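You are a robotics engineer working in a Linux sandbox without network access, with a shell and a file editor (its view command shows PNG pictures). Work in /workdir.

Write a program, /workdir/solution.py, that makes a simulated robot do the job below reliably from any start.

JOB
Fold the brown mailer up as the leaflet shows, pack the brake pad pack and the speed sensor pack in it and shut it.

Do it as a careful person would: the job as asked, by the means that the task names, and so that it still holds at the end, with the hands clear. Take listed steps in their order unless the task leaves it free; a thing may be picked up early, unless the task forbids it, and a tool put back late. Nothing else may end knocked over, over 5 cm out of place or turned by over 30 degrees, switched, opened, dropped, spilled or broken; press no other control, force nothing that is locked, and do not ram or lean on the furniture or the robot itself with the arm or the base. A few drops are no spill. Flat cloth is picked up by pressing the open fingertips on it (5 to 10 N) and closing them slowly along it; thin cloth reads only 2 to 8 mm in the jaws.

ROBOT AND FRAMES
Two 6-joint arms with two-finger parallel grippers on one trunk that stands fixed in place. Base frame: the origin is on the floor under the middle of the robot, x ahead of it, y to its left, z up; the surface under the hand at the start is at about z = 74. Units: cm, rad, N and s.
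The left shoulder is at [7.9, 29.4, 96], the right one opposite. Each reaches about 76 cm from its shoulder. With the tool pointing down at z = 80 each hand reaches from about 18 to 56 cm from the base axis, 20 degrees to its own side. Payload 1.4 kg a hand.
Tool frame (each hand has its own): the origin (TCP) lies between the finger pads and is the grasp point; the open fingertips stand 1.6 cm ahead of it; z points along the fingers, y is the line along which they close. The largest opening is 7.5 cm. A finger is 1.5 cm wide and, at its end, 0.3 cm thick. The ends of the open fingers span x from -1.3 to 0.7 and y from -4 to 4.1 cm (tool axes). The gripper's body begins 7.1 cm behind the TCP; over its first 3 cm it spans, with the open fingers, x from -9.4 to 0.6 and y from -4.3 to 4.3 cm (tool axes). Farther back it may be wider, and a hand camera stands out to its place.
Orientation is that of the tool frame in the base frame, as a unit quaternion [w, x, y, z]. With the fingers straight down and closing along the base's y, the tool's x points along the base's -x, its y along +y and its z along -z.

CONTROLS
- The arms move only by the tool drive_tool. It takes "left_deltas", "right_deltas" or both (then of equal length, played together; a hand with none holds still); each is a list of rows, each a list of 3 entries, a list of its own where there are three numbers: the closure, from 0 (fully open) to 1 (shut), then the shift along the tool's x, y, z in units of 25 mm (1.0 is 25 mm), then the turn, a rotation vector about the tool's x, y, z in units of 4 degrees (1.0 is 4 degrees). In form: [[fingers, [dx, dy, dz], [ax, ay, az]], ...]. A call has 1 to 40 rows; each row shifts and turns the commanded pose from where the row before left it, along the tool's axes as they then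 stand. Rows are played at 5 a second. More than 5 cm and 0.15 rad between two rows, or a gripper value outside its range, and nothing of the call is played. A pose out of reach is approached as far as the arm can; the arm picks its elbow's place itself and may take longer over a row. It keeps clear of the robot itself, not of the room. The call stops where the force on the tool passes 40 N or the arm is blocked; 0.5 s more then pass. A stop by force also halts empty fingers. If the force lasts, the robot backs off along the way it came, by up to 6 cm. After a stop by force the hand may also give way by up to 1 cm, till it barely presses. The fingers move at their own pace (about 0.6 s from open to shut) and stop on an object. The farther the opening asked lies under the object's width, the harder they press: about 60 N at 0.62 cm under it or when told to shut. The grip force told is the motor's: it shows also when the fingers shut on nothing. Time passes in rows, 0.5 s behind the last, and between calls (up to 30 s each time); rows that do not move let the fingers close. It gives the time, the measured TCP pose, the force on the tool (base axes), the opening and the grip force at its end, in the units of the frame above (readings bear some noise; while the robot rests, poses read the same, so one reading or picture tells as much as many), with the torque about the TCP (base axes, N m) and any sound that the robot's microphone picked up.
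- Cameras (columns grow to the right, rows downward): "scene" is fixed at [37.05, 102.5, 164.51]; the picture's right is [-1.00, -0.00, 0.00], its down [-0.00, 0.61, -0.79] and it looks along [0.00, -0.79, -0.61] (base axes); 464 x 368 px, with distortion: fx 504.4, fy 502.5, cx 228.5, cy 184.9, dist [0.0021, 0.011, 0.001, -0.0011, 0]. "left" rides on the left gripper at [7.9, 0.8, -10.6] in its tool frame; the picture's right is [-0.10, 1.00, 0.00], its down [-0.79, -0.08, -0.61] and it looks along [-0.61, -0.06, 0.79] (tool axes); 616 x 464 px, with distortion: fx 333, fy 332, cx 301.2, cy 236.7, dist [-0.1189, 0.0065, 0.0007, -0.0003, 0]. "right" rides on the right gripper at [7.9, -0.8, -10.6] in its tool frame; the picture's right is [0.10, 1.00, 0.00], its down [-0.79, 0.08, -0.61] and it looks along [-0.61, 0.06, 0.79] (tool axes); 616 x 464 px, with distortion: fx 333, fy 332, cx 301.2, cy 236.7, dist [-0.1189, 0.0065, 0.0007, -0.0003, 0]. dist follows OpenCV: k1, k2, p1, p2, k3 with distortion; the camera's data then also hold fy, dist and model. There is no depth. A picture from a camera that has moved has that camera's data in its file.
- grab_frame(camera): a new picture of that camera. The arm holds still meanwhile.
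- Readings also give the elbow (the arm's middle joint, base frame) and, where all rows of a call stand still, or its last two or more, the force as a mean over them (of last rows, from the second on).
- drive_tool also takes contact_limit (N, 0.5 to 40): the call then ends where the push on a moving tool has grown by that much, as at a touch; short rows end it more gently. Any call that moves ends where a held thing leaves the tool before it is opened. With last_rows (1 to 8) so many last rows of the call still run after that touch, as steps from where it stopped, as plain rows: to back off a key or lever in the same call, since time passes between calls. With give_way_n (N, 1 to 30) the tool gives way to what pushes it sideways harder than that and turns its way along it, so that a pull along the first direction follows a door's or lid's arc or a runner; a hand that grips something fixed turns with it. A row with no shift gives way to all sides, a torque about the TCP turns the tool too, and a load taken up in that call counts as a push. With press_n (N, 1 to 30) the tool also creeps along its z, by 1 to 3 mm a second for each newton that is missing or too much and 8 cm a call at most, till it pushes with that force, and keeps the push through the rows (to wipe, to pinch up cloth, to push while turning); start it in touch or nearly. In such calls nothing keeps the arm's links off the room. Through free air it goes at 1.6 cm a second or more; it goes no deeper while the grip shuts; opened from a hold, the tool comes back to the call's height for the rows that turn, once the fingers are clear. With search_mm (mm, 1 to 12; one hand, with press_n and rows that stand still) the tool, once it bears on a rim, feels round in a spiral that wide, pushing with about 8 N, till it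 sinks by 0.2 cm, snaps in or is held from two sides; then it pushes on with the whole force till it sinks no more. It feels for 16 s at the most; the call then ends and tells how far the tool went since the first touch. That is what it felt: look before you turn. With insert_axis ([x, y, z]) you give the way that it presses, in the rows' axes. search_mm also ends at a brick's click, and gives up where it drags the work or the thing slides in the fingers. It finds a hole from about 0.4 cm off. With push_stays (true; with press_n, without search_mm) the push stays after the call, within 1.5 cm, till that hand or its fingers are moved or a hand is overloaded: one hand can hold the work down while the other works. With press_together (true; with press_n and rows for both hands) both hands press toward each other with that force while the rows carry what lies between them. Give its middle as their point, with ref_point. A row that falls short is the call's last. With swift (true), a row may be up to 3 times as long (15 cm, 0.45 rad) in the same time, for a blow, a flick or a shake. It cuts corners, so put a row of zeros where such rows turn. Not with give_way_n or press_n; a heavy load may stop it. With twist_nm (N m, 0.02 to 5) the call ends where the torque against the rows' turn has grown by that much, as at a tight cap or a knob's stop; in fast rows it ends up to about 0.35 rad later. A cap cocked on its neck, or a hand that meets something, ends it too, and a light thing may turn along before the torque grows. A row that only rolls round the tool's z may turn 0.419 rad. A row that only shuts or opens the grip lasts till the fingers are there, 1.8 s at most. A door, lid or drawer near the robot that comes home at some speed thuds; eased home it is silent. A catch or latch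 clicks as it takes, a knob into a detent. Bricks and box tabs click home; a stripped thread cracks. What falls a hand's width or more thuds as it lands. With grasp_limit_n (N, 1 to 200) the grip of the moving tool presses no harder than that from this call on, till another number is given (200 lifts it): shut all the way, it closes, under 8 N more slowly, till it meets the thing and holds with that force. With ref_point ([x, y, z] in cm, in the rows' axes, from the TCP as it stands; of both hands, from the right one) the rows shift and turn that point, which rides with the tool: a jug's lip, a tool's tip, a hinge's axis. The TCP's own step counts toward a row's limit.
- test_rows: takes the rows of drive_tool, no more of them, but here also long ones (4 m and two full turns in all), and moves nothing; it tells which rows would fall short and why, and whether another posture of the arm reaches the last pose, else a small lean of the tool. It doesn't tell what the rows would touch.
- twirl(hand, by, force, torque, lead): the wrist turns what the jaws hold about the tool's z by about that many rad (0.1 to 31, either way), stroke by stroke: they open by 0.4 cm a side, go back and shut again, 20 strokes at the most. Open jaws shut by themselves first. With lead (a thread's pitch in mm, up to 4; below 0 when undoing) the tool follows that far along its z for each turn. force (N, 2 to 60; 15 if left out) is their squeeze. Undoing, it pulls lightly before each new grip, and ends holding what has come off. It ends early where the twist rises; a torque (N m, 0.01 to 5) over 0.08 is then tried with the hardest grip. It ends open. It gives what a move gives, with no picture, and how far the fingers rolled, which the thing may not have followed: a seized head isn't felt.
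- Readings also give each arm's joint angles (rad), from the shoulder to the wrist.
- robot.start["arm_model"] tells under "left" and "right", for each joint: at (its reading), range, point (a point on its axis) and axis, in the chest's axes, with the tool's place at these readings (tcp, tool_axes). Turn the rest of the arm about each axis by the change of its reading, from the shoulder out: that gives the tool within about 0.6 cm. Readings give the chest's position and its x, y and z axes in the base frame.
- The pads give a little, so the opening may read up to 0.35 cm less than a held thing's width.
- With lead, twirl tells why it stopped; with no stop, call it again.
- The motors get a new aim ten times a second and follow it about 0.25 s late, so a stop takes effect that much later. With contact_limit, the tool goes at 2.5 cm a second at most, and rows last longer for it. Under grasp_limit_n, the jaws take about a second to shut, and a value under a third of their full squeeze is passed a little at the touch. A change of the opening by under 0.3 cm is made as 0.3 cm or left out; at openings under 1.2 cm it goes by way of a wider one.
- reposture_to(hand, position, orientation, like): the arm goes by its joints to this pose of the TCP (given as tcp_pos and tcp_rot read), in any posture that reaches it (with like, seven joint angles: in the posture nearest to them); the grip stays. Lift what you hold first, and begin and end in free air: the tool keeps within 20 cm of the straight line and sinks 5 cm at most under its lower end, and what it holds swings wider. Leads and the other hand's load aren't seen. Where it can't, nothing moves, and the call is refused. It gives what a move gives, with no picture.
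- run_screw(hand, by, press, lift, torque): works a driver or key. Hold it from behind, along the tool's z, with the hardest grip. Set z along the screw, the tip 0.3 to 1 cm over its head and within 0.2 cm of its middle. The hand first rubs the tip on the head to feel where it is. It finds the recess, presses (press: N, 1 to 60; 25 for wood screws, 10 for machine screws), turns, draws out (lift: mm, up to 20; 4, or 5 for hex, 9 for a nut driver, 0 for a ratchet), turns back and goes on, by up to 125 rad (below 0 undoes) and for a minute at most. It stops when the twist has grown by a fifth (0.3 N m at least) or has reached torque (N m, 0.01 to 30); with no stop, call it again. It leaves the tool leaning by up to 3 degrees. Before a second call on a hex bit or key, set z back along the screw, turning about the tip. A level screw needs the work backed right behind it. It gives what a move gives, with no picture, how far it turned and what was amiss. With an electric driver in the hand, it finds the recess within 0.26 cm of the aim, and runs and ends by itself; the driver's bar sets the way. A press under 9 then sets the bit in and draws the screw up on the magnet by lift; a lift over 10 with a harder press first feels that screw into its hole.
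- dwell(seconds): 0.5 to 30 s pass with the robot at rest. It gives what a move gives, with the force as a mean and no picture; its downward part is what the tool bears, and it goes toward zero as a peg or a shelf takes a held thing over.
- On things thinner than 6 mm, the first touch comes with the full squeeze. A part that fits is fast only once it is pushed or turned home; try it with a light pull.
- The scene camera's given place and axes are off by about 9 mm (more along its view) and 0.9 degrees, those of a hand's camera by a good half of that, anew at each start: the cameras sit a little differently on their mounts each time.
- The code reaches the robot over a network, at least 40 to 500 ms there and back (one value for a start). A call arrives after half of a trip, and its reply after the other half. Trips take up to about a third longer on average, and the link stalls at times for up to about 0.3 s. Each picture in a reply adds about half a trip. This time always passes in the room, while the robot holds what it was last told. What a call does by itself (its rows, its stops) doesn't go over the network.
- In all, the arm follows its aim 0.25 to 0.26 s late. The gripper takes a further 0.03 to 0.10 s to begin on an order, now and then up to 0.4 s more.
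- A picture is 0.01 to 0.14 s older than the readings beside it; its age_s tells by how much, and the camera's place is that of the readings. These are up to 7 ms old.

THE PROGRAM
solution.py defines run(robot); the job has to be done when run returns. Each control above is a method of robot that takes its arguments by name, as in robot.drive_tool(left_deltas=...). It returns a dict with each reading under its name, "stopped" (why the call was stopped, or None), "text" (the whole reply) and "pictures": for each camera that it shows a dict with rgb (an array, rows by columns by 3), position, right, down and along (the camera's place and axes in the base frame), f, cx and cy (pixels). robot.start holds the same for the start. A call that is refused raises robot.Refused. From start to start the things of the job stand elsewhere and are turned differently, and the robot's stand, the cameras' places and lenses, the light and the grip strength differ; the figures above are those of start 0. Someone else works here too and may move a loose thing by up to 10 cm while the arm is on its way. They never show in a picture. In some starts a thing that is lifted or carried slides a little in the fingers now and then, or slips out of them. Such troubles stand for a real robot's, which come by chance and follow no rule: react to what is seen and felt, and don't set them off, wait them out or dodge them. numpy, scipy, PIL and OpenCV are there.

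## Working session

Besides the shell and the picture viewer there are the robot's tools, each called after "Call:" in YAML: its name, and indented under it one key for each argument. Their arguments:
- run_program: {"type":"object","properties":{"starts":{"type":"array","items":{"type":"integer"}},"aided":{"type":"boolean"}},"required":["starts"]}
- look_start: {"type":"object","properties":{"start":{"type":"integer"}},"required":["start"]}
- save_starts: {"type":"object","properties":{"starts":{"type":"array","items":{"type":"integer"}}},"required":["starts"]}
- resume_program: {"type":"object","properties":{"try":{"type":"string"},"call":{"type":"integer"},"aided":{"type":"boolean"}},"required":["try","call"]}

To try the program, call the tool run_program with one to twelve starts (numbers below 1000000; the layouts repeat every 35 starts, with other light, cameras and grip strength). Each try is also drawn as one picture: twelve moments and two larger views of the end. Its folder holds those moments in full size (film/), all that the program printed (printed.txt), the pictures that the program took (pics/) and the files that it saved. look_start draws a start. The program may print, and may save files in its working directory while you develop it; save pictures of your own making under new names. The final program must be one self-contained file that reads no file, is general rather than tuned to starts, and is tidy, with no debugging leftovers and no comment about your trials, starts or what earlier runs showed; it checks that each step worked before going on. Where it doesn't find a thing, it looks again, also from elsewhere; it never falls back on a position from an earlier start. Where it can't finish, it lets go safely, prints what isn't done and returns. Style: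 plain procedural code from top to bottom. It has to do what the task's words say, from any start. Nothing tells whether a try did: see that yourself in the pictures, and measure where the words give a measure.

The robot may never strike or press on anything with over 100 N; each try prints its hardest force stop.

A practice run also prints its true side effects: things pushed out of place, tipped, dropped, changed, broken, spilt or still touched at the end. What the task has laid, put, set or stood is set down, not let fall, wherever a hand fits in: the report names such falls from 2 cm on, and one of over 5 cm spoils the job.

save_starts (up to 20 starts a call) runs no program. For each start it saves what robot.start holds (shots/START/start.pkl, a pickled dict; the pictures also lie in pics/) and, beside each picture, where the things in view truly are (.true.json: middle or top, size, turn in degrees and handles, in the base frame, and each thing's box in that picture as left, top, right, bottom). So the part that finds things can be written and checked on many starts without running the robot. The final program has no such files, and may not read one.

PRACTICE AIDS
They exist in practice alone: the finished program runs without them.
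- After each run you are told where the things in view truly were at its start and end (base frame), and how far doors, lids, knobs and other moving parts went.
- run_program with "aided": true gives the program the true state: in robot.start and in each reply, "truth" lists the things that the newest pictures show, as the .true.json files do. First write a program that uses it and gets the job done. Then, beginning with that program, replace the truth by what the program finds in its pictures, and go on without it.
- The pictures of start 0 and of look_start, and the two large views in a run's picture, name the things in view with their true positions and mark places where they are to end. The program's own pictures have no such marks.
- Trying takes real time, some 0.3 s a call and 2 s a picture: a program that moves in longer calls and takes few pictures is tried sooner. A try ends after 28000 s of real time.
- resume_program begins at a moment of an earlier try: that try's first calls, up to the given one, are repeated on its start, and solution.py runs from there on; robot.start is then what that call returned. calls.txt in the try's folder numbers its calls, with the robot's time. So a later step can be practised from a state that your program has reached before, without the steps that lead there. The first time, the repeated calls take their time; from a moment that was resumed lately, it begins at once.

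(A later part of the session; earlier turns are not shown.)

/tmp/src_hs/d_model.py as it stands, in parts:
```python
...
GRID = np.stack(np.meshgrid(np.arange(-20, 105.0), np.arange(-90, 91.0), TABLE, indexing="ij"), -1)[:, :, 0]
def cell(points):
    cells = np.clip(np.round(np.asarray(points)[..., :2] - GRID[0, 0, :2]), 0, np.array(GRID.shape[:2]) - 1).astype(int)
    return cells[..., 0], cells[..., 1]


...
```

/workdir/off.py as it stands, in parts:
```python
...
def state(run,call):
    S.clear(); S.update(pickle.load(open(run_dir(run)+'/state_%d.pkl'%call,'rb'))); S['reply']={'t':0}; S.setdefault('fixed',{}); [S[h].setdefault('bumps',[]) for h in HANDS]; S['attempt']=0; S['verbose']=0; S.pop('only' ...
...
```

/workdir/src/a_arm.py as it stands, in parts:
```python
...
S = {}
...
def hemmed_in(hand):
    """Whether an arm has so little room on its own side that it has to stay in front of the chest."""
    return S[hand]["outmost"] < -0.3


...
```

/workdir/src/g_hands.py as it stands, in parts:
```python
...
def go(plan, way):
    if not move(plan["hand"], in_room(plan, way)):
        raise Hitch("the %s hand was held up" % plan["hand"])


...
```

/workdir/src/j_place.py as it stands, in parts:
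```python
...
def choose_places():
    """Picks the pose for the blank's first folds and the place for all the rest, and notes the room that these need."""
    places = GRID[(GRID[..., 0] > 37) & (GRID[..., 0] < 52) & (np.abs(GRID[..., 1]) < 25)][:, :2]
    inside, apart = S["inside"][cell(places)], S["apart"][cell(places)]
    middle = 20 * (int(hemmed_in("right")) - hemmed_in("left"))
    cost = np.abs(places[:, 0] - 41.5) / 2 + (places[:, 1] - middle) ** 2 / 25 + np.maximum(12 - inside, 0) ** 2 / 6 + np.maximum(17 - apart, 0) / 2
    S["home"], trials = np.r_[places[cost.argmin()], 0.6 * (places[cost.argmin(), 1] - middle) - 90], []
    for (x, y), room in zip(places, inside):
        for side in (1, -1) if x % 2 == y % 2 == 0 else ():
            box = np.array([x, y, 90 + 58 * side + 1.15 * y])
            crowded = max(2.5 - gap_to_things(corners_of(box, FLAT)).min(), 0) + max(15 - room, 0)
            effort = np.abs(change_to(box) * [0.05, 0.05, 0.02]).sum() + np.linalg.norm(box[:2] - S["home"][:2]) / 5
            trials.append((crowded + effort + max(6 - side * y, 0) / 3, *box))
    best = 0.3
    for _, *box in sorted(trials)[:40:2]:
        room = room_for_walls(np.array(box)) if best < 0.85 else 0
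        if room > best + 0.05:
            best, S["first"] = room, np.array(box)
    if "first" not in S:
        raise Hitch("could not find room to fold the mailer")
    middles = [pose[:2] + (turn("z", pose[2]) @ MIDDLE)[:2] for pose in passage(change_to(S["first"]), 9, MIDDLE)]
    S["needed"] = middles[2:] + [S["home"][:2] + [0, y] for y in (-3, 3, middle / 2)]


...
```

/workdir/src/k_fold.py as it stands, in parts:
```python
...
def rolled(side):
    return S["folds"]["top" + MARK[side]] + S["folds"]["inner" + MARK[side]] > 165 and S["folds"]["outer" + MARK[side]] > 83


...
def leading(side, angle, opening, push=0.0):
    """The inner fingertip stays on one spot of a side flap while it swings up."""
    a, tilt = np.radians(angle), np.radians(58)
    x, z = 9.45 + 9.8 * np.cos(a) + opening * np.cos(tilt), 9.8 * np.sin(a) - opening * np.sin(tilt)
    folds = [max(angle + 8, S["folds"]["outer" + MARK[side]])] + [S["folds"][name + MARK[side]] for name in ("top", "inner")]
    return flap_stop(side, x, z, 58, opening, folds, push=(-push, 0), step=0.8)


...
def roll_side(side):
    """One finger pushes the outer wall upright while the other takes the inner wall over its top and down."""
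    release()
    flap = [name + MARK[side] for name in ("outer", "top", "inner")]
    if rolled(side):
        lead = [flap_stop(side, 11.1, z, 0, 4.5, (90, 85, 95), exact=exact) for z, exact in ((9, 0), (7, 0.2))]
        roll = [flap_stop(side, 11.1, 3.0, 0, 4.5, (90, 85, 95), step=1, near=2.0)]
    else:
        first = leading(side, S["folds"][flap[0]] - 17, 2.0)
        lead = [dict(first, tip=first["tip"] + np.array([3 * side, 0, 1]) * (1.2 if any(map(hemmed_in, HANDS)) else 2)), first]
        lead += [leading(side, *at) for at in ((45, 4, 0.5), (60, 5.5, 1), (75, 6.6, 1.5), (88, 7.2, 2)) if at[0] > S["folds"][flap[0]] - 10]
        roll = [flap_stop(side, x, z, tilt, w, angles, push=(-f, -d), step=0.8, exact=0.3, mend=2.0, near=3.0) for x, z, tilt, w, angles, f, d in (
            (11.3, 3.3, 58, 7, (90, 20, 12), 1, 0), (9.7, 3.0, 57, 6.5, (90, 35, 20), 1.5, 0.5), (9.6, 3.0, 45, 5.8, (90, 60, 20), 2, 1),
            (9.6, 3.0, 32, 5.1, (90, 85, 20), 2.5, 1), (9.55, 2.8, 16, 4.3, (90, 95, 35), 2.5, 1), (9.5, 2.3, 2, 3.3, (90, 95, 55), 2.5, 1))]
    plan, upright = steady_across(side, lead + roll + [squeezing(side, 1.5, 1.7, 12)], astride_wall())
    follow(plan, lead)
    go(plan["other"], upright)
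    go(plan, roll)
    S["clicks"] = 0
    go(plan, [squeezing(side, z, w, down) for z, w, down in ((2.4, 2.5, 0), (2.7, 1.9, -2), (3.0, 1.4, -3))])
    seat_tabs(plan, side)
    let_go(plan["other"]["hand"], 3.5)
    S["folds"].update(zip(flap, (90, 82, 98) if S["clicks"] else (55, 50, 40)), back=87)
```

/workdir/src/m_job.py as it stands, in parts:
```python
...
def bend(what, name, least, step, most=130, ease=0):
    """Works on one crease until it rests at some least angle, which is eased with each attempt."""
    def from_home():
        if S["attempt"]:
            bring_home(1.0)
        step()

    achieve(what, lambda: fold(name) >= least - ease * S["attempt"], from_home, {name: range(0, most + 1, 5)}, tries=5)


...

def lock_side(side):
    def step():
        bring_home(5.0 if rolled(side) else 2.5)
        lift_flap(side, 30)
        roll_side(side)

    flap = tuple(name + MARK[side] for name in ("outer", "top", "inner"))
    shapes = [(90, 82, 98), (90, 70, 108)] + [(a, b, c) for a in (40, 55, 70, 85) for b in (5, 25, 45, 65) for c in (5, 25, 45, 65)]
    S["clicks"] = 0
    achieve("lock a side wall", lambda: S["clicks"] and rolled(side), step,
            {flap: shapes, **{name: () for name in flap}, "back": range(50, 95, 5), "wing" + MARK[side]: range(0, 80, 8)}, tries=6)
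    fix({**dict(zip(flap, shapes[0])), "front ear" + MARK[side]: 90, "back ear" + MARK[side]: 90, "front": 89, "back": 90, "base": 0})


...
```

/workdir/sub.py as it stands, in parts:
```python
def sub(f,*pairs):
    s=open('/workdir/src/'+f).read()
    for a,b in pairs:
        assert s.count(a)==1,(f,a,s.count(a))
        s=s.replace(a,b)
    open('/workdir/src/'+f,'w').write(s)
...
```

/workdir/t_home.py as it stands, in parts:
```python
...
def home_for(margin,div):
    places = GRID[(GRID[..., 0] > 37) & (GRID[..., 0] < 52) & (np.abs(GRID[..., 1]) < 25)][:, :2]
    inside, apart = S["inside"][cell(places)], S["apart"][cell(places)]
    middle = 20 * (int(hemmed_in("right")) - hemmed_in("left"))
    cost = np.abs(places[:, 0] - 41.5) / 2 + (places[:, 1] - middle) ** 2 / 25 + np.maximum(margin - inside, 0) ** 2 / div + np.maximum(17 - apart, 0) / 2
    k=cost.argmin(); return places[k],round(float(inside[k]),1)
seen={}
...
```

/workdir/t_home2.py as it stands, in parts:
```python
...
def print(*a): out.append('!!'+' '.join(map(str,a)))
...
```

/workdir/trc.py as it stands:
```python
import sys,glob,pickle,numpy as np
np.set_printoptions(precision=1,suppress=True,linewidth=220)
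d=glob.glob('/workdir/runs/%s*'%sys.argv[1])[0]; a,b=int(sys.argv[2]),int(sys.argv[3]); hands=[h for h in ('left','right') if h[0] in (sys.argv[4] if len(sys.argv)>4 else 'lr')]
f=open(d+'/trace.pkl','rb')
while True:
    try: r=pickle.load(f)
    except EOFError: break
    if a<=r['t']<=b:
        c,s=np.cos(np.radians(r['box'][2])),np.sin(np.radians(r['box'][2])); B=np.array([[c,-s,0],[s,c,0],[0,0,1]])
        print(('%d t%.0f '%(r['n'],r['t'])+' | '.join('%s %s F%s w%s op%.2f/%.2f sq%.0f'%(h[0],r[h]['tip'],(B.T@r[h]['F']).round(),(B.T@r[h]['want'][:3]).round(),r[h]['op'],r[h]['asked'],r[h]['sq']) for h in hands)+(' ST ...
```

```bash
cd /workdir && for d in runs/159_* runs/163_* runs/166_* runs/17[12]_*; do awk -v d=${d#runs/} '/MARK fold_front_and_back/{on=1} /DONE fold_front_and_back/{b=$0; sub(/.*back=/,"",b); sub(/ .*/,"",b)} on&&/plan/&&/\|/&&!p{p=$3" "$4" "$8" "$9; c=0} p&&/ obs/{c++; if(c==2){e=$0; sub(/.*obs[0-9]+ /,"",e)}} on&&/MARK fold the back ear/{n++} on&&/need more room/{m++} /MARK fold the front ear/&&on{print d,"b",b,p,"tries",n,"room",m+0,substr(e,1,90); exit}' $d/log.txt; done; python3 trc.py 159_start57 645 670 r | cut -c1-200
```

```text
159_start47 b 62 right 0.77 tilt55 az150 tries 1 room 0 r 0.89  [ 41.4   0.1 -90. ] err[-0.4  0.4 -0.1]  
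159_start49 b 62 right 0.77 tilt55 az150 tries 1 room 0 r 0.91  [ 41.9  -0.6 -91.5] err[ 0.4  0.3 -0.1]  
159_start50 b 62 right 0.67 tilt55 az140 tries 1 room 0 r 0.90  [ 43.8  -5.1 -92.1] err[ 0.2 -0.3 -0.1]  
159_start51 b 64 right 1.00 tilt55 az150 tries 1 room 0 r 0.90  [ 41.1   0.4 -90.6] err[-0.8  0.6  0.4] fe-=-6/-3 fe+=-7/-3 
159_start52 b 62 right 0.68 tilt55 az140 tries 1 room 0 r 0.89  [ 41.8   0.5 -91. ] err[ 0.5 -0.4 -0.6] fe-=-6/-1 
159_start53 b 62 right 0.77 tilt55 az150 tries 1 room 0 r 0.91  [ 41.2   0.2 -89.7] err[-0.4  0.1 -0.2]  
159_start54 b 62 right 0.65 tilt55 az140 tries 1 room 0 r 0.92  [ 41.3   0.2 -89.8] err[-0.5  0.4  0.4]  
159_start55 b 63 right 0.69 tilt55 az140 tries 1 room 0 r 0.92  [ 41.5   0.1 -90.4] err[-0.7  0.3  0. ]  
159_start56 b 63 right 0.77 tilt55 az150 tries 1 room 0 r 0.88  [ 41.4   0.6 -90.5] err[0.3 0.6 0.2] fe-=-6/-1 
159_start57 b 64 right 0.71 tilt55 az140 tries 4 room 1 r 0.64  [  47.2   -6.9 -103.7] err[-0.7  0.1 -1.1] front=88/93 back=66/63 
159_start58 b 64 right 0.71 tilt55 az140 tries 1 room 0 r 0.89  [ 42.   -5.6 -93.2] err[-0.7  0.6  0.8]  
163_start118 b 65 right 0.31 tilt55 az-160 tries 3 room 2 r 0.78  [  44.4   20.  -157. ] err[-0.2 -0.7 -1.2]  
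163_start131 b 64 right 0.34 tilt55 az-160 tries 3 room 2 r 0.77  [ 44.5  20.2 203.8] err[-0.1 -0.1 -0.3]  
163_start173 b 64 right 0.65 tilt55 az-150 tries 2 room 2 r 0.78  [  45.8   22.2 -160.8] err[-0.   0.1 -0.8]  
163_start188 b 65 right 0.58 tilt55 az-150 tries 3 room 2 r 0.75  [  45.7   21.9 -161.3] err[-0.2 -0.9 -1.7]  
163_start43 b 63 right 0.70 tilt55 az140 tries 1 room 0 r 0.91  [ 45.8   0.4 -92.6] err[ 0.6 -0.  -0.2]  
163_start59 b 63 right 0.68 tilt55 az140 tries 1 room 0 r 0.90  [ 41.2   0.2 270.4] err[-0.3  0.4  0.6]  
163_start60 b 63 right 0.68 tilt55 az140 tries 1 room 0 r 0.89  [ 40.9   0.5 -90.2] err[-1.1  0.3  0.5]  
163_start62 b 65 right 0.75 tilt55 az140 tries 1 room 0 r 0.89  [ 44.7  -6.  -93.4] err[ 1.8 -0.3  0.6]  
163_start63 b 46 right 0.62 tilt55 az150 tries 1 room 0 r 0.92  [ 40.8  -0.3 -90.3] err[-0.1  0.  -0.3]  
163_start66 b 62 right 0.68 tilt55 az140 tries 1 room 0 r 0.89  [ 41.1   0.2 -89.6] err[-0.6  0.4  0.2]  
163_start76 b 64 right 0.72 tilt55 az150 tries 1 room 0 r 0.91  [ 41.4   0.3 -89.8] err[0.5 0.3 0. ]  
166_start118 b 65 right 0.32 tilt55 az-160 tries 3 room 2 r 0.73  [  44.4   20.2 -155.9] err[-0.3 -0.7 -1.3]  
166_start166 b 63 right 0.34 tilt55 az-160 tries 2 room 2 r 0.84  [ 44.7  20.  203.5] err[ 0.1 -0.1 -0.8]  
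166_start183 b 63 right 0.72 tilt55 az140 tries 1 room 0 r 0.89  [ 45.2  -0.2 -89.4] err[ 0.5 -0.  -0.2]  
166_start64 b 64 right 0.79 tilt55 az150 tries 1 room 0 r 0.90  [ 41.6   0.4 -90.5] err[ 0.2 -0.6 -1.1]  
166_start65 b 63 right 1.00 tilt55 az150 tries 1 room 0 r 0.92  [ 41.1   0.1 -89.9] err[ 0.   0.  -0.7]  
166_start67 b 64 right 0.78 tilt55 az150 tries 1 room 0 r 0.90  [ 41.1   0.4 271.1] err[ 0.4 -0.1 -0.7]  
166_start69 b 62 right 0.67 tilt55 az140 tries 1 room 0 r 0.90  [ 41.2   0.2 -89.8] err[-0.5  0.5 -0.1]  
166_start70 b 62 right 0.68 tilt55 az140 tries 1 room 0 r 0.91  [ 41.2   0.3 270.1] err[0.1 0.5 0.5]  
166_start71 b 63 right 0.70 tilt55 az140 tries 1 room 0 r 0.90  [ 41.1   0.2 -89.1] err[-0.  -0.1 -0.4]  
166_start78 b 57 right 0.46 tilt55 az140 tries 1 room 0 r 0.88  [ 45.1   0.5 -88.8] err[ 0.6  0.1 -0.2] fe-=-6/-1 
171_start208 b 63 right 0.64 tilt55 az-150 tries 2 room 2 r 0.68  [  46.    22.2 -161. ] err[ 0.1 -0.  -0.9]  
171_start72 b 63 right 1.00 tilt55 az150 tries 1 room 0 r 0.90  [ 40.6   0.3 -89.7] err[-0.   0.1 -0.2]  
171_start73 b 61 right 1.00 tilt55 az150 tries 1 room 0 r 0.90  [ 40.9  -0.  -90.3] err[ 0.3 -0.4 -1.1]  
171_start74 b 64 right 0.71 tilt55 az140 tries 1 room 0 r 0.85  [ 43.6  -6.1 -94.4] err[-0.9 -0.  -0.3]  
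171_start75 b 64 right 0.78 tilt55 az150 tries 1 room 0 r 0.90  [ 40.8   0.1 -90.1] err[-0.7  0.8  0.6]  
171_start77 b 63 right 0.70 tilt55 az140 tries 1 room 0 r 0.90  [ 42.   -6.2 -93.6] err[-1.   0.2  0.4]  
171_start79 b 63 right 1.00 tilt55 az150 tries 1 room 0 r 0.90  [ 41.9  -0.7 268.4] err[-0.1  0.5 -0.4] fe-=-7/-1 fe+=-6/-1 
171_start80 b 62 right 1.00 tilt55 az150 tries 1 room 0 r 0.90  [ 41.4   0.2 -90.7] err[ 0.4  0.3 -0.2] fe-=-7/-1 fe+=-7/-1 
171_start81 b 63 right 1.00 tilt55 az150 tries 1 room 0 r 0.91  [ 41.4   0.2 -92.3] err[ 0.1  0.2 -0.2] fe-=-6/-3 fe+=-7/-3 
172_start201 b 62 right 0.28 tilt55 az-160 tries 2 room 2 r 0.76  [ 40.2  24.  214.5] err[-0.3  0.1 -1. ]  
172_start208 b 64 right 0.63 tilt55 az-150 tries 2 room 2 r 0.70  [  46.2   21.8 -160.9] err[ 0.  -0.  -0.9]  
172_start243 b 65 right 0.65 tilt55 az-150 tries 2 room 2 r 0.80  [  46.1   22.  -160.7] err[ 0.2 -0.1 -1. ]  
172_start82 b 63 right 1.00 tilt55 az150 tries 1 room 0 r 0.93  [ 41.2   0.2 -89.8] err[-0.3  0.2 -0.1]  
172_start84 b 62 right 0.73 tilt55 az150 tries 1 room 0 r 0.92  [ 42.4  -0.7 -92. ] err[0.3 0.3 0. ] fe-=-7/-1 
172_start85 b 63 right 0.70 tilt55 az140 tries 1 room 0 r 0.86  [ 43.4  -6.  -94.8] err[ 0.2 -0.2 -0.2]  
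172_start86 b 62 right 1.00 tilt55 az150 tries 1 room 0 r 0.89  [ 41.7   0.6 -91.3] err[-0.8  0.4  0.2] fe-=-7/-0 fe+=-7/-0 
172_start87 b 62 right 0.64 tilt55 az150 tries 1 room 0 r 0.93  [ 41.6   0.2 -90.8] err[ 0.5 -0.2 -0.6]  
172_start88 b 64 right 0.78 tilt55 az150 tries 1 room 0 r 0.90  [ 41.1  -0.2 -90.8] err[-0.3 -0.2 -0.5]  
286 t649 r [17.6 11.9 5.6] F[0 -14 3] w[0 0 0] op0.00/0.00 sq35
288 t657 r [8.6 7.4 3.1] F[9 -5 6] w[-1 2 -1] op0.00/0.00 sq35
289 t661 r [15.1 3.8 8.1] F[-2 2 -5] w[0 0 0] op0.00/0.00 sq35
290 t665 r [20.7 -3.8 24.7] F[-1 0 -4] w[0 0 0] op7.49/7.50 sq0
292 t668 r [20.7 -3.8 24.7] F[-0 0 -5] w[0 0 0] op7.49/7.50 sq0
```

```bash
cd /workdir && cat > e1.py <<'EOF'
exec(open('/workdir/sub.py').read())
sub('j_place.py',('''    cost = np.abs(places[:, 0] - 41.5) / 2 + (places[:, 1] - middle) ** 2 / 25 + np.maximum(12 - inside, 0) ** 2 / 6 + np.maximum(17 - apart, 0) / 2
''','''    cost = np.abs(places[:, 0] - 41.5) / 2 + np.maximum(places[:, 0] - 45, 0) * 2 + (places[:, 1] - middle) ** 2 / 25
    cost += np.maximum(12 - inside, 0) ** 2 / 6 + np.maximum(17 - apart, 0) / 2
'''))
sub('k_fold.py',('''    else:
        first = leading(''','''    else:
        S["clicks"] = 0
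        first = leading('''),('''    go(plan, roll)
    S["clicks"] = 0
''','''    go(plan, roll)
'''))
sub('m_job.py',('''def lock_side(side):
''','''def lock_side(side):
    """Rolls a side wall in until its tabs have clicked, or until it has stayed in through several more strokes."""
'''),('''lambda: S["clicks"] and rolled(side), step,''','''lambda: rolled(side) and (S["clicks"] or S["attempt"] > 4), step,'''),
('range(0, 80, 8)}, tries=6)','range(0, 80, 8)}, tries=7)'),
('range(0, most + 1, 5)}, tries=5)','range(0, most + 1, 5)}, tries=7)'))
EOF
python3 e1.py && diff -r src old/src_173; sed -i 's/print(n,r,home_for.*/pass/' t_home.py; cat >> t_home.py <<'EOF'
def home_new():
    places = GRID[(GRID[..., 0] > 37) & (GRID[..., 0] < 52) & (np.abs(GRID[..., 1]) < 25)][:, :2]
    inside, apart = S["inside"][cell(places)], S["apart"][cell(places)]
    middle = 20 * (int(hemmed_in("right")) - hemmed_in("left"))
    cost = np.abs(places[:, 0] - 41.5) / 2 + np.maximum(places[:, 0] - 45, 0) * 2 + (places[:, 1] - middle) ** 2 / 25
    cost += np.maximum(12 - inside, 0) ** 2 / 6 + np.maximum(17 - apart, 0) / 2
    k=cost.argmin(); return places[k],round(float(inside[k]),1)
for n,(r,c) in sorted(seen.items()):
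    state(r,c)
    if np.any(home_for(12,6)[0]!=home_new()[0]): print(n,r,home_for(12,6),home_new())
EOF
python3 t_home.py | tail -4; sh mk.sh exp_full.py
```

```text
diff -r src/j_place.py old/src_173/j_place.py
57,58c57
<     cost = np.abs(places[:, 0] - 41.5) / 2 + np.maximum(places[:, 0] - 45, 0) * 2 + (places[:, 1] - middle) ** 2 / 25
<     cost += np.maximum(12 - inside, 0) ** 2 / 6 + np.maximum(17 - apart, 0) / 2
---
>     cost = np.abs(places[:, 0] - 41.5) / 2 + (places[:, 1] - middle) ** 2 / 25 + np.maximum(12 - inside, 0) ** 2 / 6 + np.maximum(17 - apart, 0) / 2
diff -r src/k_fold.py old/src_173/k_fold.py
293d292
<         S["clicks"] = 0
303a303
>     S["clicks"] = 0
diff -r src/m_job.py old/src_173/m_job.py
21c21
<     achieve(what, lambda: fold(name) >= least - ease * S["attempt"], from_home, {name: range(0, most + 1, 5)}, tries=7)
---
>     achieve(what, lambda: fold(name) >= least - ease * S["attempt"], from_home, {name: range(0, most + 1, 5)}, tries=5)
54d53
<     """Rolls a side wall in until its tabs have clicked, or until it has stayed in through several more strokes."""
63,64c62,63
<     achieve("lock a side wall", lambda: rolled(side) and (S["clicks"] or S["attempt"] > 4), step,
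<             {flap: shapes, **{name: () for name in flap}, "back": range(50, 95, 5), "wing" + MARK[side]: range(0, 80, 8)}, tries=7)
---
>     achieve("lock a side wall", lambda: S["clicks"] and rolled(side), step,
>             {flap: shapes, **{name: () for name in flap}, "back": range(50, 95, 5), "wing" + MARK[side]: range(0, 80, 8)}, tries=6)
50 [22. 21. 20. 18. 17. 15. 14. 13. 11.  9.  8.  6.  5.  4.  2.] 28.0
52 [24. 22. 21. 20. 18. 17. 15. 14. 12. 11.  9.  8.  6.  5.  4.] 27.0
[ 48.   -7.  -94.2] [ 48.1  -7.4 -95.7] {'left': 2.0, 'right': 2.0}
22 159_start57 (array([48., -7.]), 9.2) (array([ 45., -10.]), 9.2)
```

Call:
run_program:
  starts: [2017,92,127,2027]
  aided: true

```text
start 2017: the program ran to its end; ended at 1161 s after 610 calls; force stops 0; side effects: none; picture: runs/176_start2017/film.png
truly, at the start (base frame, cm): brown mailer middle [39.9, -32.3, 74.1], turned -60.0 degrees; brake pad pack middle [75.1, -11.9, 74.8], turned -99.0 degrees; brown mailer inside top [40.2, -32.1, 74.3], turned -60.0 degrees; speed sensor pack middle [21.6, -43.8, 74.8], turned -8.0 degrees; brown mailer left front ear middle [26.9, -26.6, 74.1], turned to -0.0 degrees (shut 90.0, open 0.0); brown mailer front wall middle [32.5, -36.6, 74.1], turned to 0.0 degrees (shut 90.0, open 0.0); brown mailer left outer wall middle [33.8, -21.7, 74.1], turned to -0.0 degrees (shut 90.0, open 0.0); brown mailer left wall top middle [32.1, -18.9, 74.1], turned to -0.0 degrees (shut 90.0, open 0.0); brown mailer left inner wall middle [30.6, -16.2, 74.1], turned to -0.0 degrees (shut 90.0, open 0.0); brown mailer left back ear middle [41.4, -18.2, 74.1], turned to 0.0 degrees (shut 90.0, open 0.0); brown mailer back wall middle [47.3, -28.1, 74.1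], turned to -0.0 degrees (shut 90.0, open 0.0); brown mailer right front ear middle [38.3, -46.5, 74.1], turned to -0.0 degrees (shut 90.0, open 0.0); brown mailer right outer wall middle [46.0, -43.0, 74.1], turned to -0.0 degrees (shut 90.0, open 0.0); brown mailer right wall top middle [47.6, -45.8, 74.1], turned to 0.0 degrees (shut 90.0, open 0.0); brown mailer left lid wing middle [49.5, -14.9, 74.1], turned to 0.0 degrees (shut 90.0, open 0.0); brown mailer right back ear middle [52.9, -38.1, 74.1], turned to 0.0 degrees (shut 90.0, open 0.0)
truly, at the end (base frame, cm): brown mailer middle [37.5, -16.9, 74.1], turned -106.0 degrees; brake pad pack middle [75.1, -11.9, 74.8], turned -99.0 degrees; brown mailer inside top [37.9, -17.0, 74.3], turned -106.0 degrees; speed sensor pack middle [25.1, -60.0, 74.8], turned -58.0 degrees; brown mailer tuck flap middle [43.1, -18.4, 93.5], turned to 0.0 degrees (shut 90.0, open 0.0); brown mailer right lid wing middle [39.4, -27.9, 85.5], turned to 24.7 degrees (shut 90.0, open 0.0); brown mailer lid middle [43.0, -18.4, 85.4], turned to 0.2 degrees (shut 90.0, open 0.0); brown mailer right wall top middle [35.1, -25.5, 80.0], turned to 81.4 degrees (shut 90.0, open 0.0); brown mailer right inner wall middle [35.2, -25.2, 77.2], turned to 97.8 degrees (shut 90.0, open 0.0); brown mailer right outer wall middle [35.0, -25.9, 77.1], turned to 89.6 degrees (shut 90.0, open 0.0); brown mailer back wall middle [43.0, -18.4, 77.1], turned to 89.4 degrees (shut 90.0, open 0.0); brown mailer left lid wing middle [45.8, -8.5, 85.5], turned to 0.1 degrees (shut 90.0, open 0.0); brown mailer front wall middle [32.0, -15.3, 77.0], turned to 89.7 degrees (shut 90.0, open 0.0); brown mailer left wall top middle [39.9, -8.2, 80.0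], turned to 80.5 degrees (shut 90.0, open 0.0); brown mailer left inner wall middle [39.8, -8.5, 77.2], turned to 98.7 degrees (shut 90.0, open 0.0); brown mailer left back ear middle [43.0, -9.0, 76.9], turned to 89.5 degrees (shut 90.0, open 0.0)
truly, parts that move: brown mailer left front ear turns from 90 (shut) to 0 (open) degrees: -0 at the start, -20.2 to 171.5 on the way, 89.5 at the end; brown mailer front wall turns from 90 (shut) to 0 (open) degrees: 0 at the start, -14.7 to 145.7 on the way, 89.7 at the end; brown mailer left outer wall turns from 90 (shut) to 0 (open) degrees: -0 at the start, -0.3 to 90.5 on the way, 89.6 at the end; brown mailer left wall top turns from 90 (shut) to 0 (open) degrees: -0 at the start, -0.5 to 99.4 on the way, 80.5 at the end; brown mailer left inner wall turns from 90 (shut) to 0 (open) degrees: -0 at the start, -0.4 to 110.3 on the way, 98.7 at the end; brown mailer left back ear turns from 90 (shut) to 0 (open) degrees: 0 at the start, -38.2 to 148.7 on the way, 89.5 at the end; brown mailer back wall turns from 90 (shut) to 0 (open) degrees: -0 at the start, -4.7 to 135.4 on the way, 89.4 at the end; brown mailer right front ear turns from 90 (shut) to 0 (open) degrees: -0 at the start, -20.2 to 167.5 on the way, 89.5 at the end
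fold the back ear: the hands need more room for this
pack the brake pad pack: the hands need more room for this
pack the brake pad pack: the hands need more room for this
pack the brake pad pack: the hands need more room for this
GAVE UP could not pack the brake pad pack

start 92: the program ran to its end; ended at 1697 s after 900 calls; force stops 0; side effects: none; picture: runs/176_start92/film.png
truly, at the start (base frame, cm): brown mailer middle [39.9, -32.4, 74.1], turned -60.0 degrees; brake pad pack middle [75.1, -11.9, 74.8], turned -99.0 degrees; brown mailer inside top [40.2, -32.2, 74.3], turned -60.0 degrees; speed sensor pack middle [21.6, -43.8, 74.8], turned -8.0 degrees; brown mailer front wall middle [32.5, -36.6, 74.1], turned to 0.0 degrees (shut 90.0, open 0.0); brown mailer right front ear middle [38.3, -46.5, 74.1], turned to -0.0 degrees (shut 90.0, open 0.0); brown mailer right outer wall middle [46.0, -43.0, 74.1], turned to -0.0 degrees (shut 90.0, open 0.0); brown mailer left front ear middle [26.8, -26.6, 74.1], turned to -0.0 degrees (shut 90.0, open 0.0); brown mailer right wall top middle [47.6, -45.8, 74.1], turned to 0.0 degrees (shut 90.0, open 0.0); brown mailer right inner wall middle [49.2, -48.5, 74.1], turned to 0.0 degrees (shut 90.0, open 0.0); brown mailer left outer wall middle [33.8, -21.7, 74.1], turned to -0.0 degrees (shut 90.0, open 0.0); brown mailer back wall middle [47.3, -28.1, 74.1], turned to -0.0 degrees (shut 90.0, open 0.0); brown mailer right back ear middle [52.9, -38.1, 74.1], turned to 0.0 degrees (shut 90.0, open 0.0); brown mailer left wall top middle [32.1, -18.9, 74.1], turned to -0.0 degrees (shut 90.0, open 0.0); brown mailer left inner wall middle [30.5, -16.2, 74.1], turned to -0.0 degrees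 (shut 90.0, open 0.0); brown mailer left back ear middle [41.4, -18.2, 74.1], turned to 0.0 degrees (shut 90.0, open 0.0)
truly, at the end (base frame, cm): brown mailer right wall top middle [42.7, -19.5, 80.0], turned to 82.6 degrees (shut 90.0, open 0.0); brown mailer right lid wing middle [42.7, -18.6, 77.7], turned to 91.4 degrees (shut 90.0, open 0.0); brown mailer right outer wall middle [42.7, -19.8, 77.1], turned to 89.6 degrees (shut 90.0, open 0.0); brown mailer right inner wall middle [42.7, -19.1, 77.2], turned to 96.6 degrees (shut 90.0, open 0.0); brown mailer lid middle [42.8, -10.4, 79.8], turned to 90.1 degrees (shut 90.0, open 0.0); brown mailer tuck flap middle [37.4, -10.4, 77.2], turned to 89.5 degrees (shut 90.0, open 0.0); brown mailer front wall middle [37.1, -10.4, 77.0], turned to 89.4 degrees (shut 90.0, open 0.0); brown mailer left wall top middle [42.8, -1.4, 80.0], turned to 81.6 degrees (shut 90.0, open 0.0); brown mailer back wall middle [48.3, -10.5, 77.1], turned to 91.0 degrees (shut 90.0, open 0.0); brown mailer left outer wall middle [42.8, -1.1, 77.1], turned to 89.6 degrees (shut 90.0, open 0.0); brown mailer left lid wing middle [42.8, -2.3, 77.7], turned to 91.9 degrees (shut 90.0, open 0.0); brown mailer left inner wall middle [42.8, -1.8, 77.2], turned to 97.6 degrees (shut 90.0, open 0.0)
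truly, parts that move: brown mailer front wall turns from 90 (shut) to 0 (open) degrees: 0 at the start, -14 to 146.3 on the way, 89.4 at the end; brown mailer right front ear turns from 90 (shut) to 0 (open) degrees: -0 at the start, -22.6 to 167.5 on the way, 89.5 at the end; brown mailer right outer wall turns from 90 (shut) to 0 (open) degrees: -0 at the start, -1.9 to 90.5 on the way, 89.6 at the end; brown mailer left front ear turns from 90 (shut) to 0 (open) degrees: -0 at the start, -22.6 to 172 on the way, 89.5 at the end; brown mailer right wall top turns from 90 (shut) to 0 (open) degrees: 0 at the start, 0 to 99.4 on the way, 82.6 at the end; brown mailer right inner wall turns from 90 (shut) to 0 (open) degrees: 0 at the start, 0 to 110.2 on the way, 96.6 at the end; brown mailer left outer wall turns from 90 (shut) to 0 (open) degrees: -0 at the start, -0.1 to 90.5 on the way, 89.6 at the end; brown mailer back wall turns from 90 (shut) to 0 (open) degrees: -0 at the start, -7.3 to 135.9 on the way, 91 at the end
set the speed sensor pack aside: the pack has moved
fold the back ear: the hands need more room for this
pack the brake pad pack: the pack has slipped out
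fold a wing: the hands need more room for this

start 127: the program ran to its end; ended at 1765 s after 928 calls; force stops 0; side effects: none; picture: runs/176_start127/film.png
truly, at the start (base frame, cm): brown mailer middle [39.9, -32.4, 74.1], turned -60.0 degrees; brake pad pack middle [75.1, -11.9, 74.8], turned -99.0 degrees; brown mailer inside top [40.2, -32.2, 74.3], turned -60.0 degrees; speed sensor pack middle [21.6, -43.8, 74.8], turned -8.0 degrees; brown mailer front wall middle [32.5, -36.6, 74.1], turned to 0.0 degrees (shut 90.0, open 0.0); brown mailer right front ear middle [38.3, -46.5, 74.1], turned to -0.0 degrees (shut 90.0, open 0.0); brown mailer left front ear middle [26.8, -26.6, 74.1], turned to -0.0 degrees (shut 90.0, open 0.0); brown mailer right outer wall middle [46.0, -43.0, 74.1], turned to -0.0 degrees (shut 90.0, open 0.0); brown mailer left outer wall middle [33.8, -21.7, 74.1], turned to -0.0 degrees (shut 90.0, open 0.0); brown mailer right wall top middle [47.6, -45.8, 74.1], turned to 0.0 degrees (shut 90.0, open 0.0); brown mailer left wall top middle [32.1, -18.9, 74.1], turned to -0.0 degrees (shut 90.0, open 0.0); brown mailer right inner wall middle [49.2, -48.5, 74.1], turned to 0.0 degrees (shut 90.0, open 0.0); brown mailer back wall middle [47.3, -28.1, 74.1], turned to -0.0 degrees (shut 90.0, open 0.0); brown mailer left inner wall middle [30.5, -16.2, 74.1], turned to -0.0 degrees (shut 90.0, open 0.0); brown mailer right back ear middle [52.9, -38.1, 74.1], turned to 0.0 degrees (shut 90.0, open 0.0); brown mailer left back ear middle [41.4, -18.2, 74.1], turned to 0.0 degrees (shut 90.0, open 0.0)
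truly, at the end (base frame, cm): brown mailer right wall top middle [42.0, -23.3, 80.0], turned to 82.3 degrees (shut 90.0, open 0.0); brown mailer right lid wing middle [42.1, -22.4, 77.7], turned to 93.1 degrees (shut 90.0, open 0.0); brown mailer right outer wall middle [41.9, -23.7, 77.1], turned to 89.6 degrees (shut 90.0, open 0.0); brown mailer right inner wall middle [42.0, -23.0, 77.2], turned to 96.9 degrees (shut 90.0, open 0.0); brown mailer lid middle [43.3, -14.4, 79.8], turned to 90.3 degrees (shut 90.0, open 0.0); brown mailer tuck flap middle [37.9, -13.7, 77.2], turned to 89.3 degrees (shut 90.0, open 0.0); brown mailer front wall middle [37.6, -13.6, 77.0], turned to 89.4 degrees (shut 90.0, open 0.0); brown mailer back wall middle [48.8, -15.2, 77.1], turned to 91.0 degrees (shut 90.0, open 0.0); brown mailer left wall top middle [44.4, -5.5, 80.0], turned to 80.5 degrees (shut 90.0, open 0.0); brown mailer left lid wing middle [44.3, -6.2, 77.7], turned to 89.1 degrees (shut 90.0, open 0.0); brown mailer left inner wall middle [44.4, -5.8, 77.2], turned to 98.7 degrees (shut 90.0, open 0.0); brown mailer left outer wall middle [44.5, -5.1, 77.1], turned to 89.6 degrees (shut 90.0, open 0.0)
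truly, parts that move: brown mailer front wall turns from 90 (shut) to 0 (open) degrees: 0 at the start, -10.8 to 144.5 on the way, 89.4 at the end; brown mailer right front ear turns from 90 (shut) to 0 (open) degrees: -0 at the start, -17.5 to 165.3 on the way, 89.5 at the end; brown mailer left front ear turns from 90 (shut) to 0 (open) degrees: -0 at the start, -17.5 to 172 on the way, 89.5 at the end; brown mailer right outer wall turns from 90 (shut) to 0 (open) degrees: -0 at the start, -1.3 to 90.7 on the way, 89.6 at the end; brown mailer left outer wall turns from 90 (shut) to 0 (open) degrees: -0 at the start, -0.9 to 90.5 on the way, 89.6 at the end; brown mailer right wall top turns from 90 (shut) to 0 (open) degrees: 0 at the start, 0 to 98.7 on the way, 82.3 at the end; brown mailer left wall top turns from 90 (shut) to 0 (open) degrees: -0 at the start, -0 to 99.4 on the way, 80.5 at the end; brown mailer right inner wall turns from 90 (shut) to 0 (open) degrees: 0 at the start, 0 to 109.5 on the way, 96.9 at the end
set the speed sensor pack aside: the pack has moved
fold the back ear: the hands need more room for this
lock a side wall: the left hand was held up
fold a wing: the hands need more room for this

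start 2027: the program ran to its end; ended at 1393 s after 718 calls; force stops 1, the hardest at 40 N; side effects: none; picture: runs/176_start2027/film.png
truly, at the start (base frame, cm): brown mailer middle [48.6, -1.2, 74.1], turned 154.0 degrees; brake pad pack middle [52.9, 29.2, 74.8], turned -109.0 degrees; brown mailer inside top [48.4, -1.6, 74.3], turned 154.0 degrees; speed sensor pack middle [37.3, -35.3, 74.8], turned 125.0 degrees; brown mailer right inner wall middle [31.8, 6.9, 74.1], turned to 0.0 degrees (shut 90.0, open 0.0); brown mailer right wall top middle [34.6, 5.5, 74.1], turned to 0.0 degrees (shut 90.0, open 0.0); brown mailer right outer wall middle [37.6, 4.1, 74.1], turned to -0.0 degrees (shut 90.0, open 0.0); brown mailer right front ear middle [41.9, 11.3, 74.1], turned to -0.0 degrees (shut 90.0, open 0.0); brown mailer right back ear middle [34.6, -3.8, 74.1], turned to 0.0 degrees (shut 90.0, open 0.0); brown mailer front wall middle [52.3, 6.5, 74.1], turned to 0.0 degrees (shut 90.0, open 0.0); brown mailer right lid wing middle [31.9, -12.1, 74.1], turned to 0.0 degrees (shut 90.0, open 0.0); brown mailer back wall middle [44.9, -8.9, 74.1], turned to -0.0 degrees (shut 90.0, open 0.0); brown mailer lid middle [41.3, -16.5, 74.1], turned to -0.0 degrees (shut 90.0, open 0.0); brown mailer tuck flap middle [37.8, -23.7, 74.1], turned to -0.0 degrees (shut 90.0, open 0.0); brown mailer left front ear middle [62.6, 1.4, 74.1], turned to -0.0 degrees (shut 90.0, open 0.0); brown mailer left outer wall middle [59.6, -6.5, 74.1], turned to -0.0 degrees (shut 90.0, open 0.0)
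truly, at the end (base frame, cm): brown mailer left wall top middle [38.7, 9.0, 80.0], turned to 81.6 degrees (shut 90.0, open 0.0); brown mailer right wall top middle [38.5, -9.1, 80.0], turned to 85.1 degrees (shut 90.0, open 0.0); brown mailer left outer wall middle [38.7, 9.3, 77.1], turned to 89.6 degrees (shut 90.0, open 0.0); brown mailer right outer wall middle [38.5, -9.4, 77.1], turned to 89.5 degrees (shut 90.0, open 0.0); brown mailer left inner wall middle [38.7, 8.6, 77.2], turned to 97.6 degrees (shut 90.0, open 0.0); brown mailer left lid wing middle [38.8, 8.1, 77.6], turned to 92.3 degrees (shut 90.0, open 0.0); brown mailer right lid wing middle [38.5, -8.2, 77.6], turned to 91.4 degrees (shut 90.0, open 0.0); brown mailer lid middle [38.7, 0.0, 79.7], turned to 91.4 degrees (shut 90.0, open 0.0); brown mailer front wall middle [32.9, 0.0, 77.0], turned to 89.4 degrees (shut 90.0, open 0.0); brown mailer tuck flap middle [33.2, 0.0, 76.9], turned to 88.2 degrees (shut 90.0, open 0.0); brown mailer back wall middle [44.2, -0.1, 77.1], turned to 91.0 degrees (shut 90.0, open 0.0)
truly, parts that move: brown mailer right inner wall turns from 90 (shut) to 0 (open) degrees: 0 at the start, 0 to 106 on the way, 94.2 at the end; brown mailer right wall top turns from 90 (shut) to 0 (open) degrees: 0 at the start, -1.2 to 99.1 on the way, 85.1 at the end; brown mailer right outer wall turns from 90 (shut) to 0 (open) degrees: -0 at the start, -1.5 to 90.5 on the way, 89.5 at the end; brown mailer right front ear turns from 90 (shut) to 0 (open) degrees: -0 at the start, -17.4 to 166.6 on the way, 89.5 at the end; brown mailer right back ear turns from 90 (shut) to 0 (open) degrees: 0 at the start, -0.1 to 149.1 on the way, 89.5 at the end; brown mailer front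 wall turns from 90 (shut) to 0 (open) degrees: 0 at the start, -12.1 to 144.3 on the way, 89.4 at the end; brown mailer right lid wing turns from 90 (shut) to 0 (open) degrees: 0 at the start, 0 to 161.4 on the way, 91.4 at the end; brown mailer back wall turns from 90 (shut) to 0 (open) degrees: -0 at the start, -0 to 136.1 on the way, 91 at the end
```

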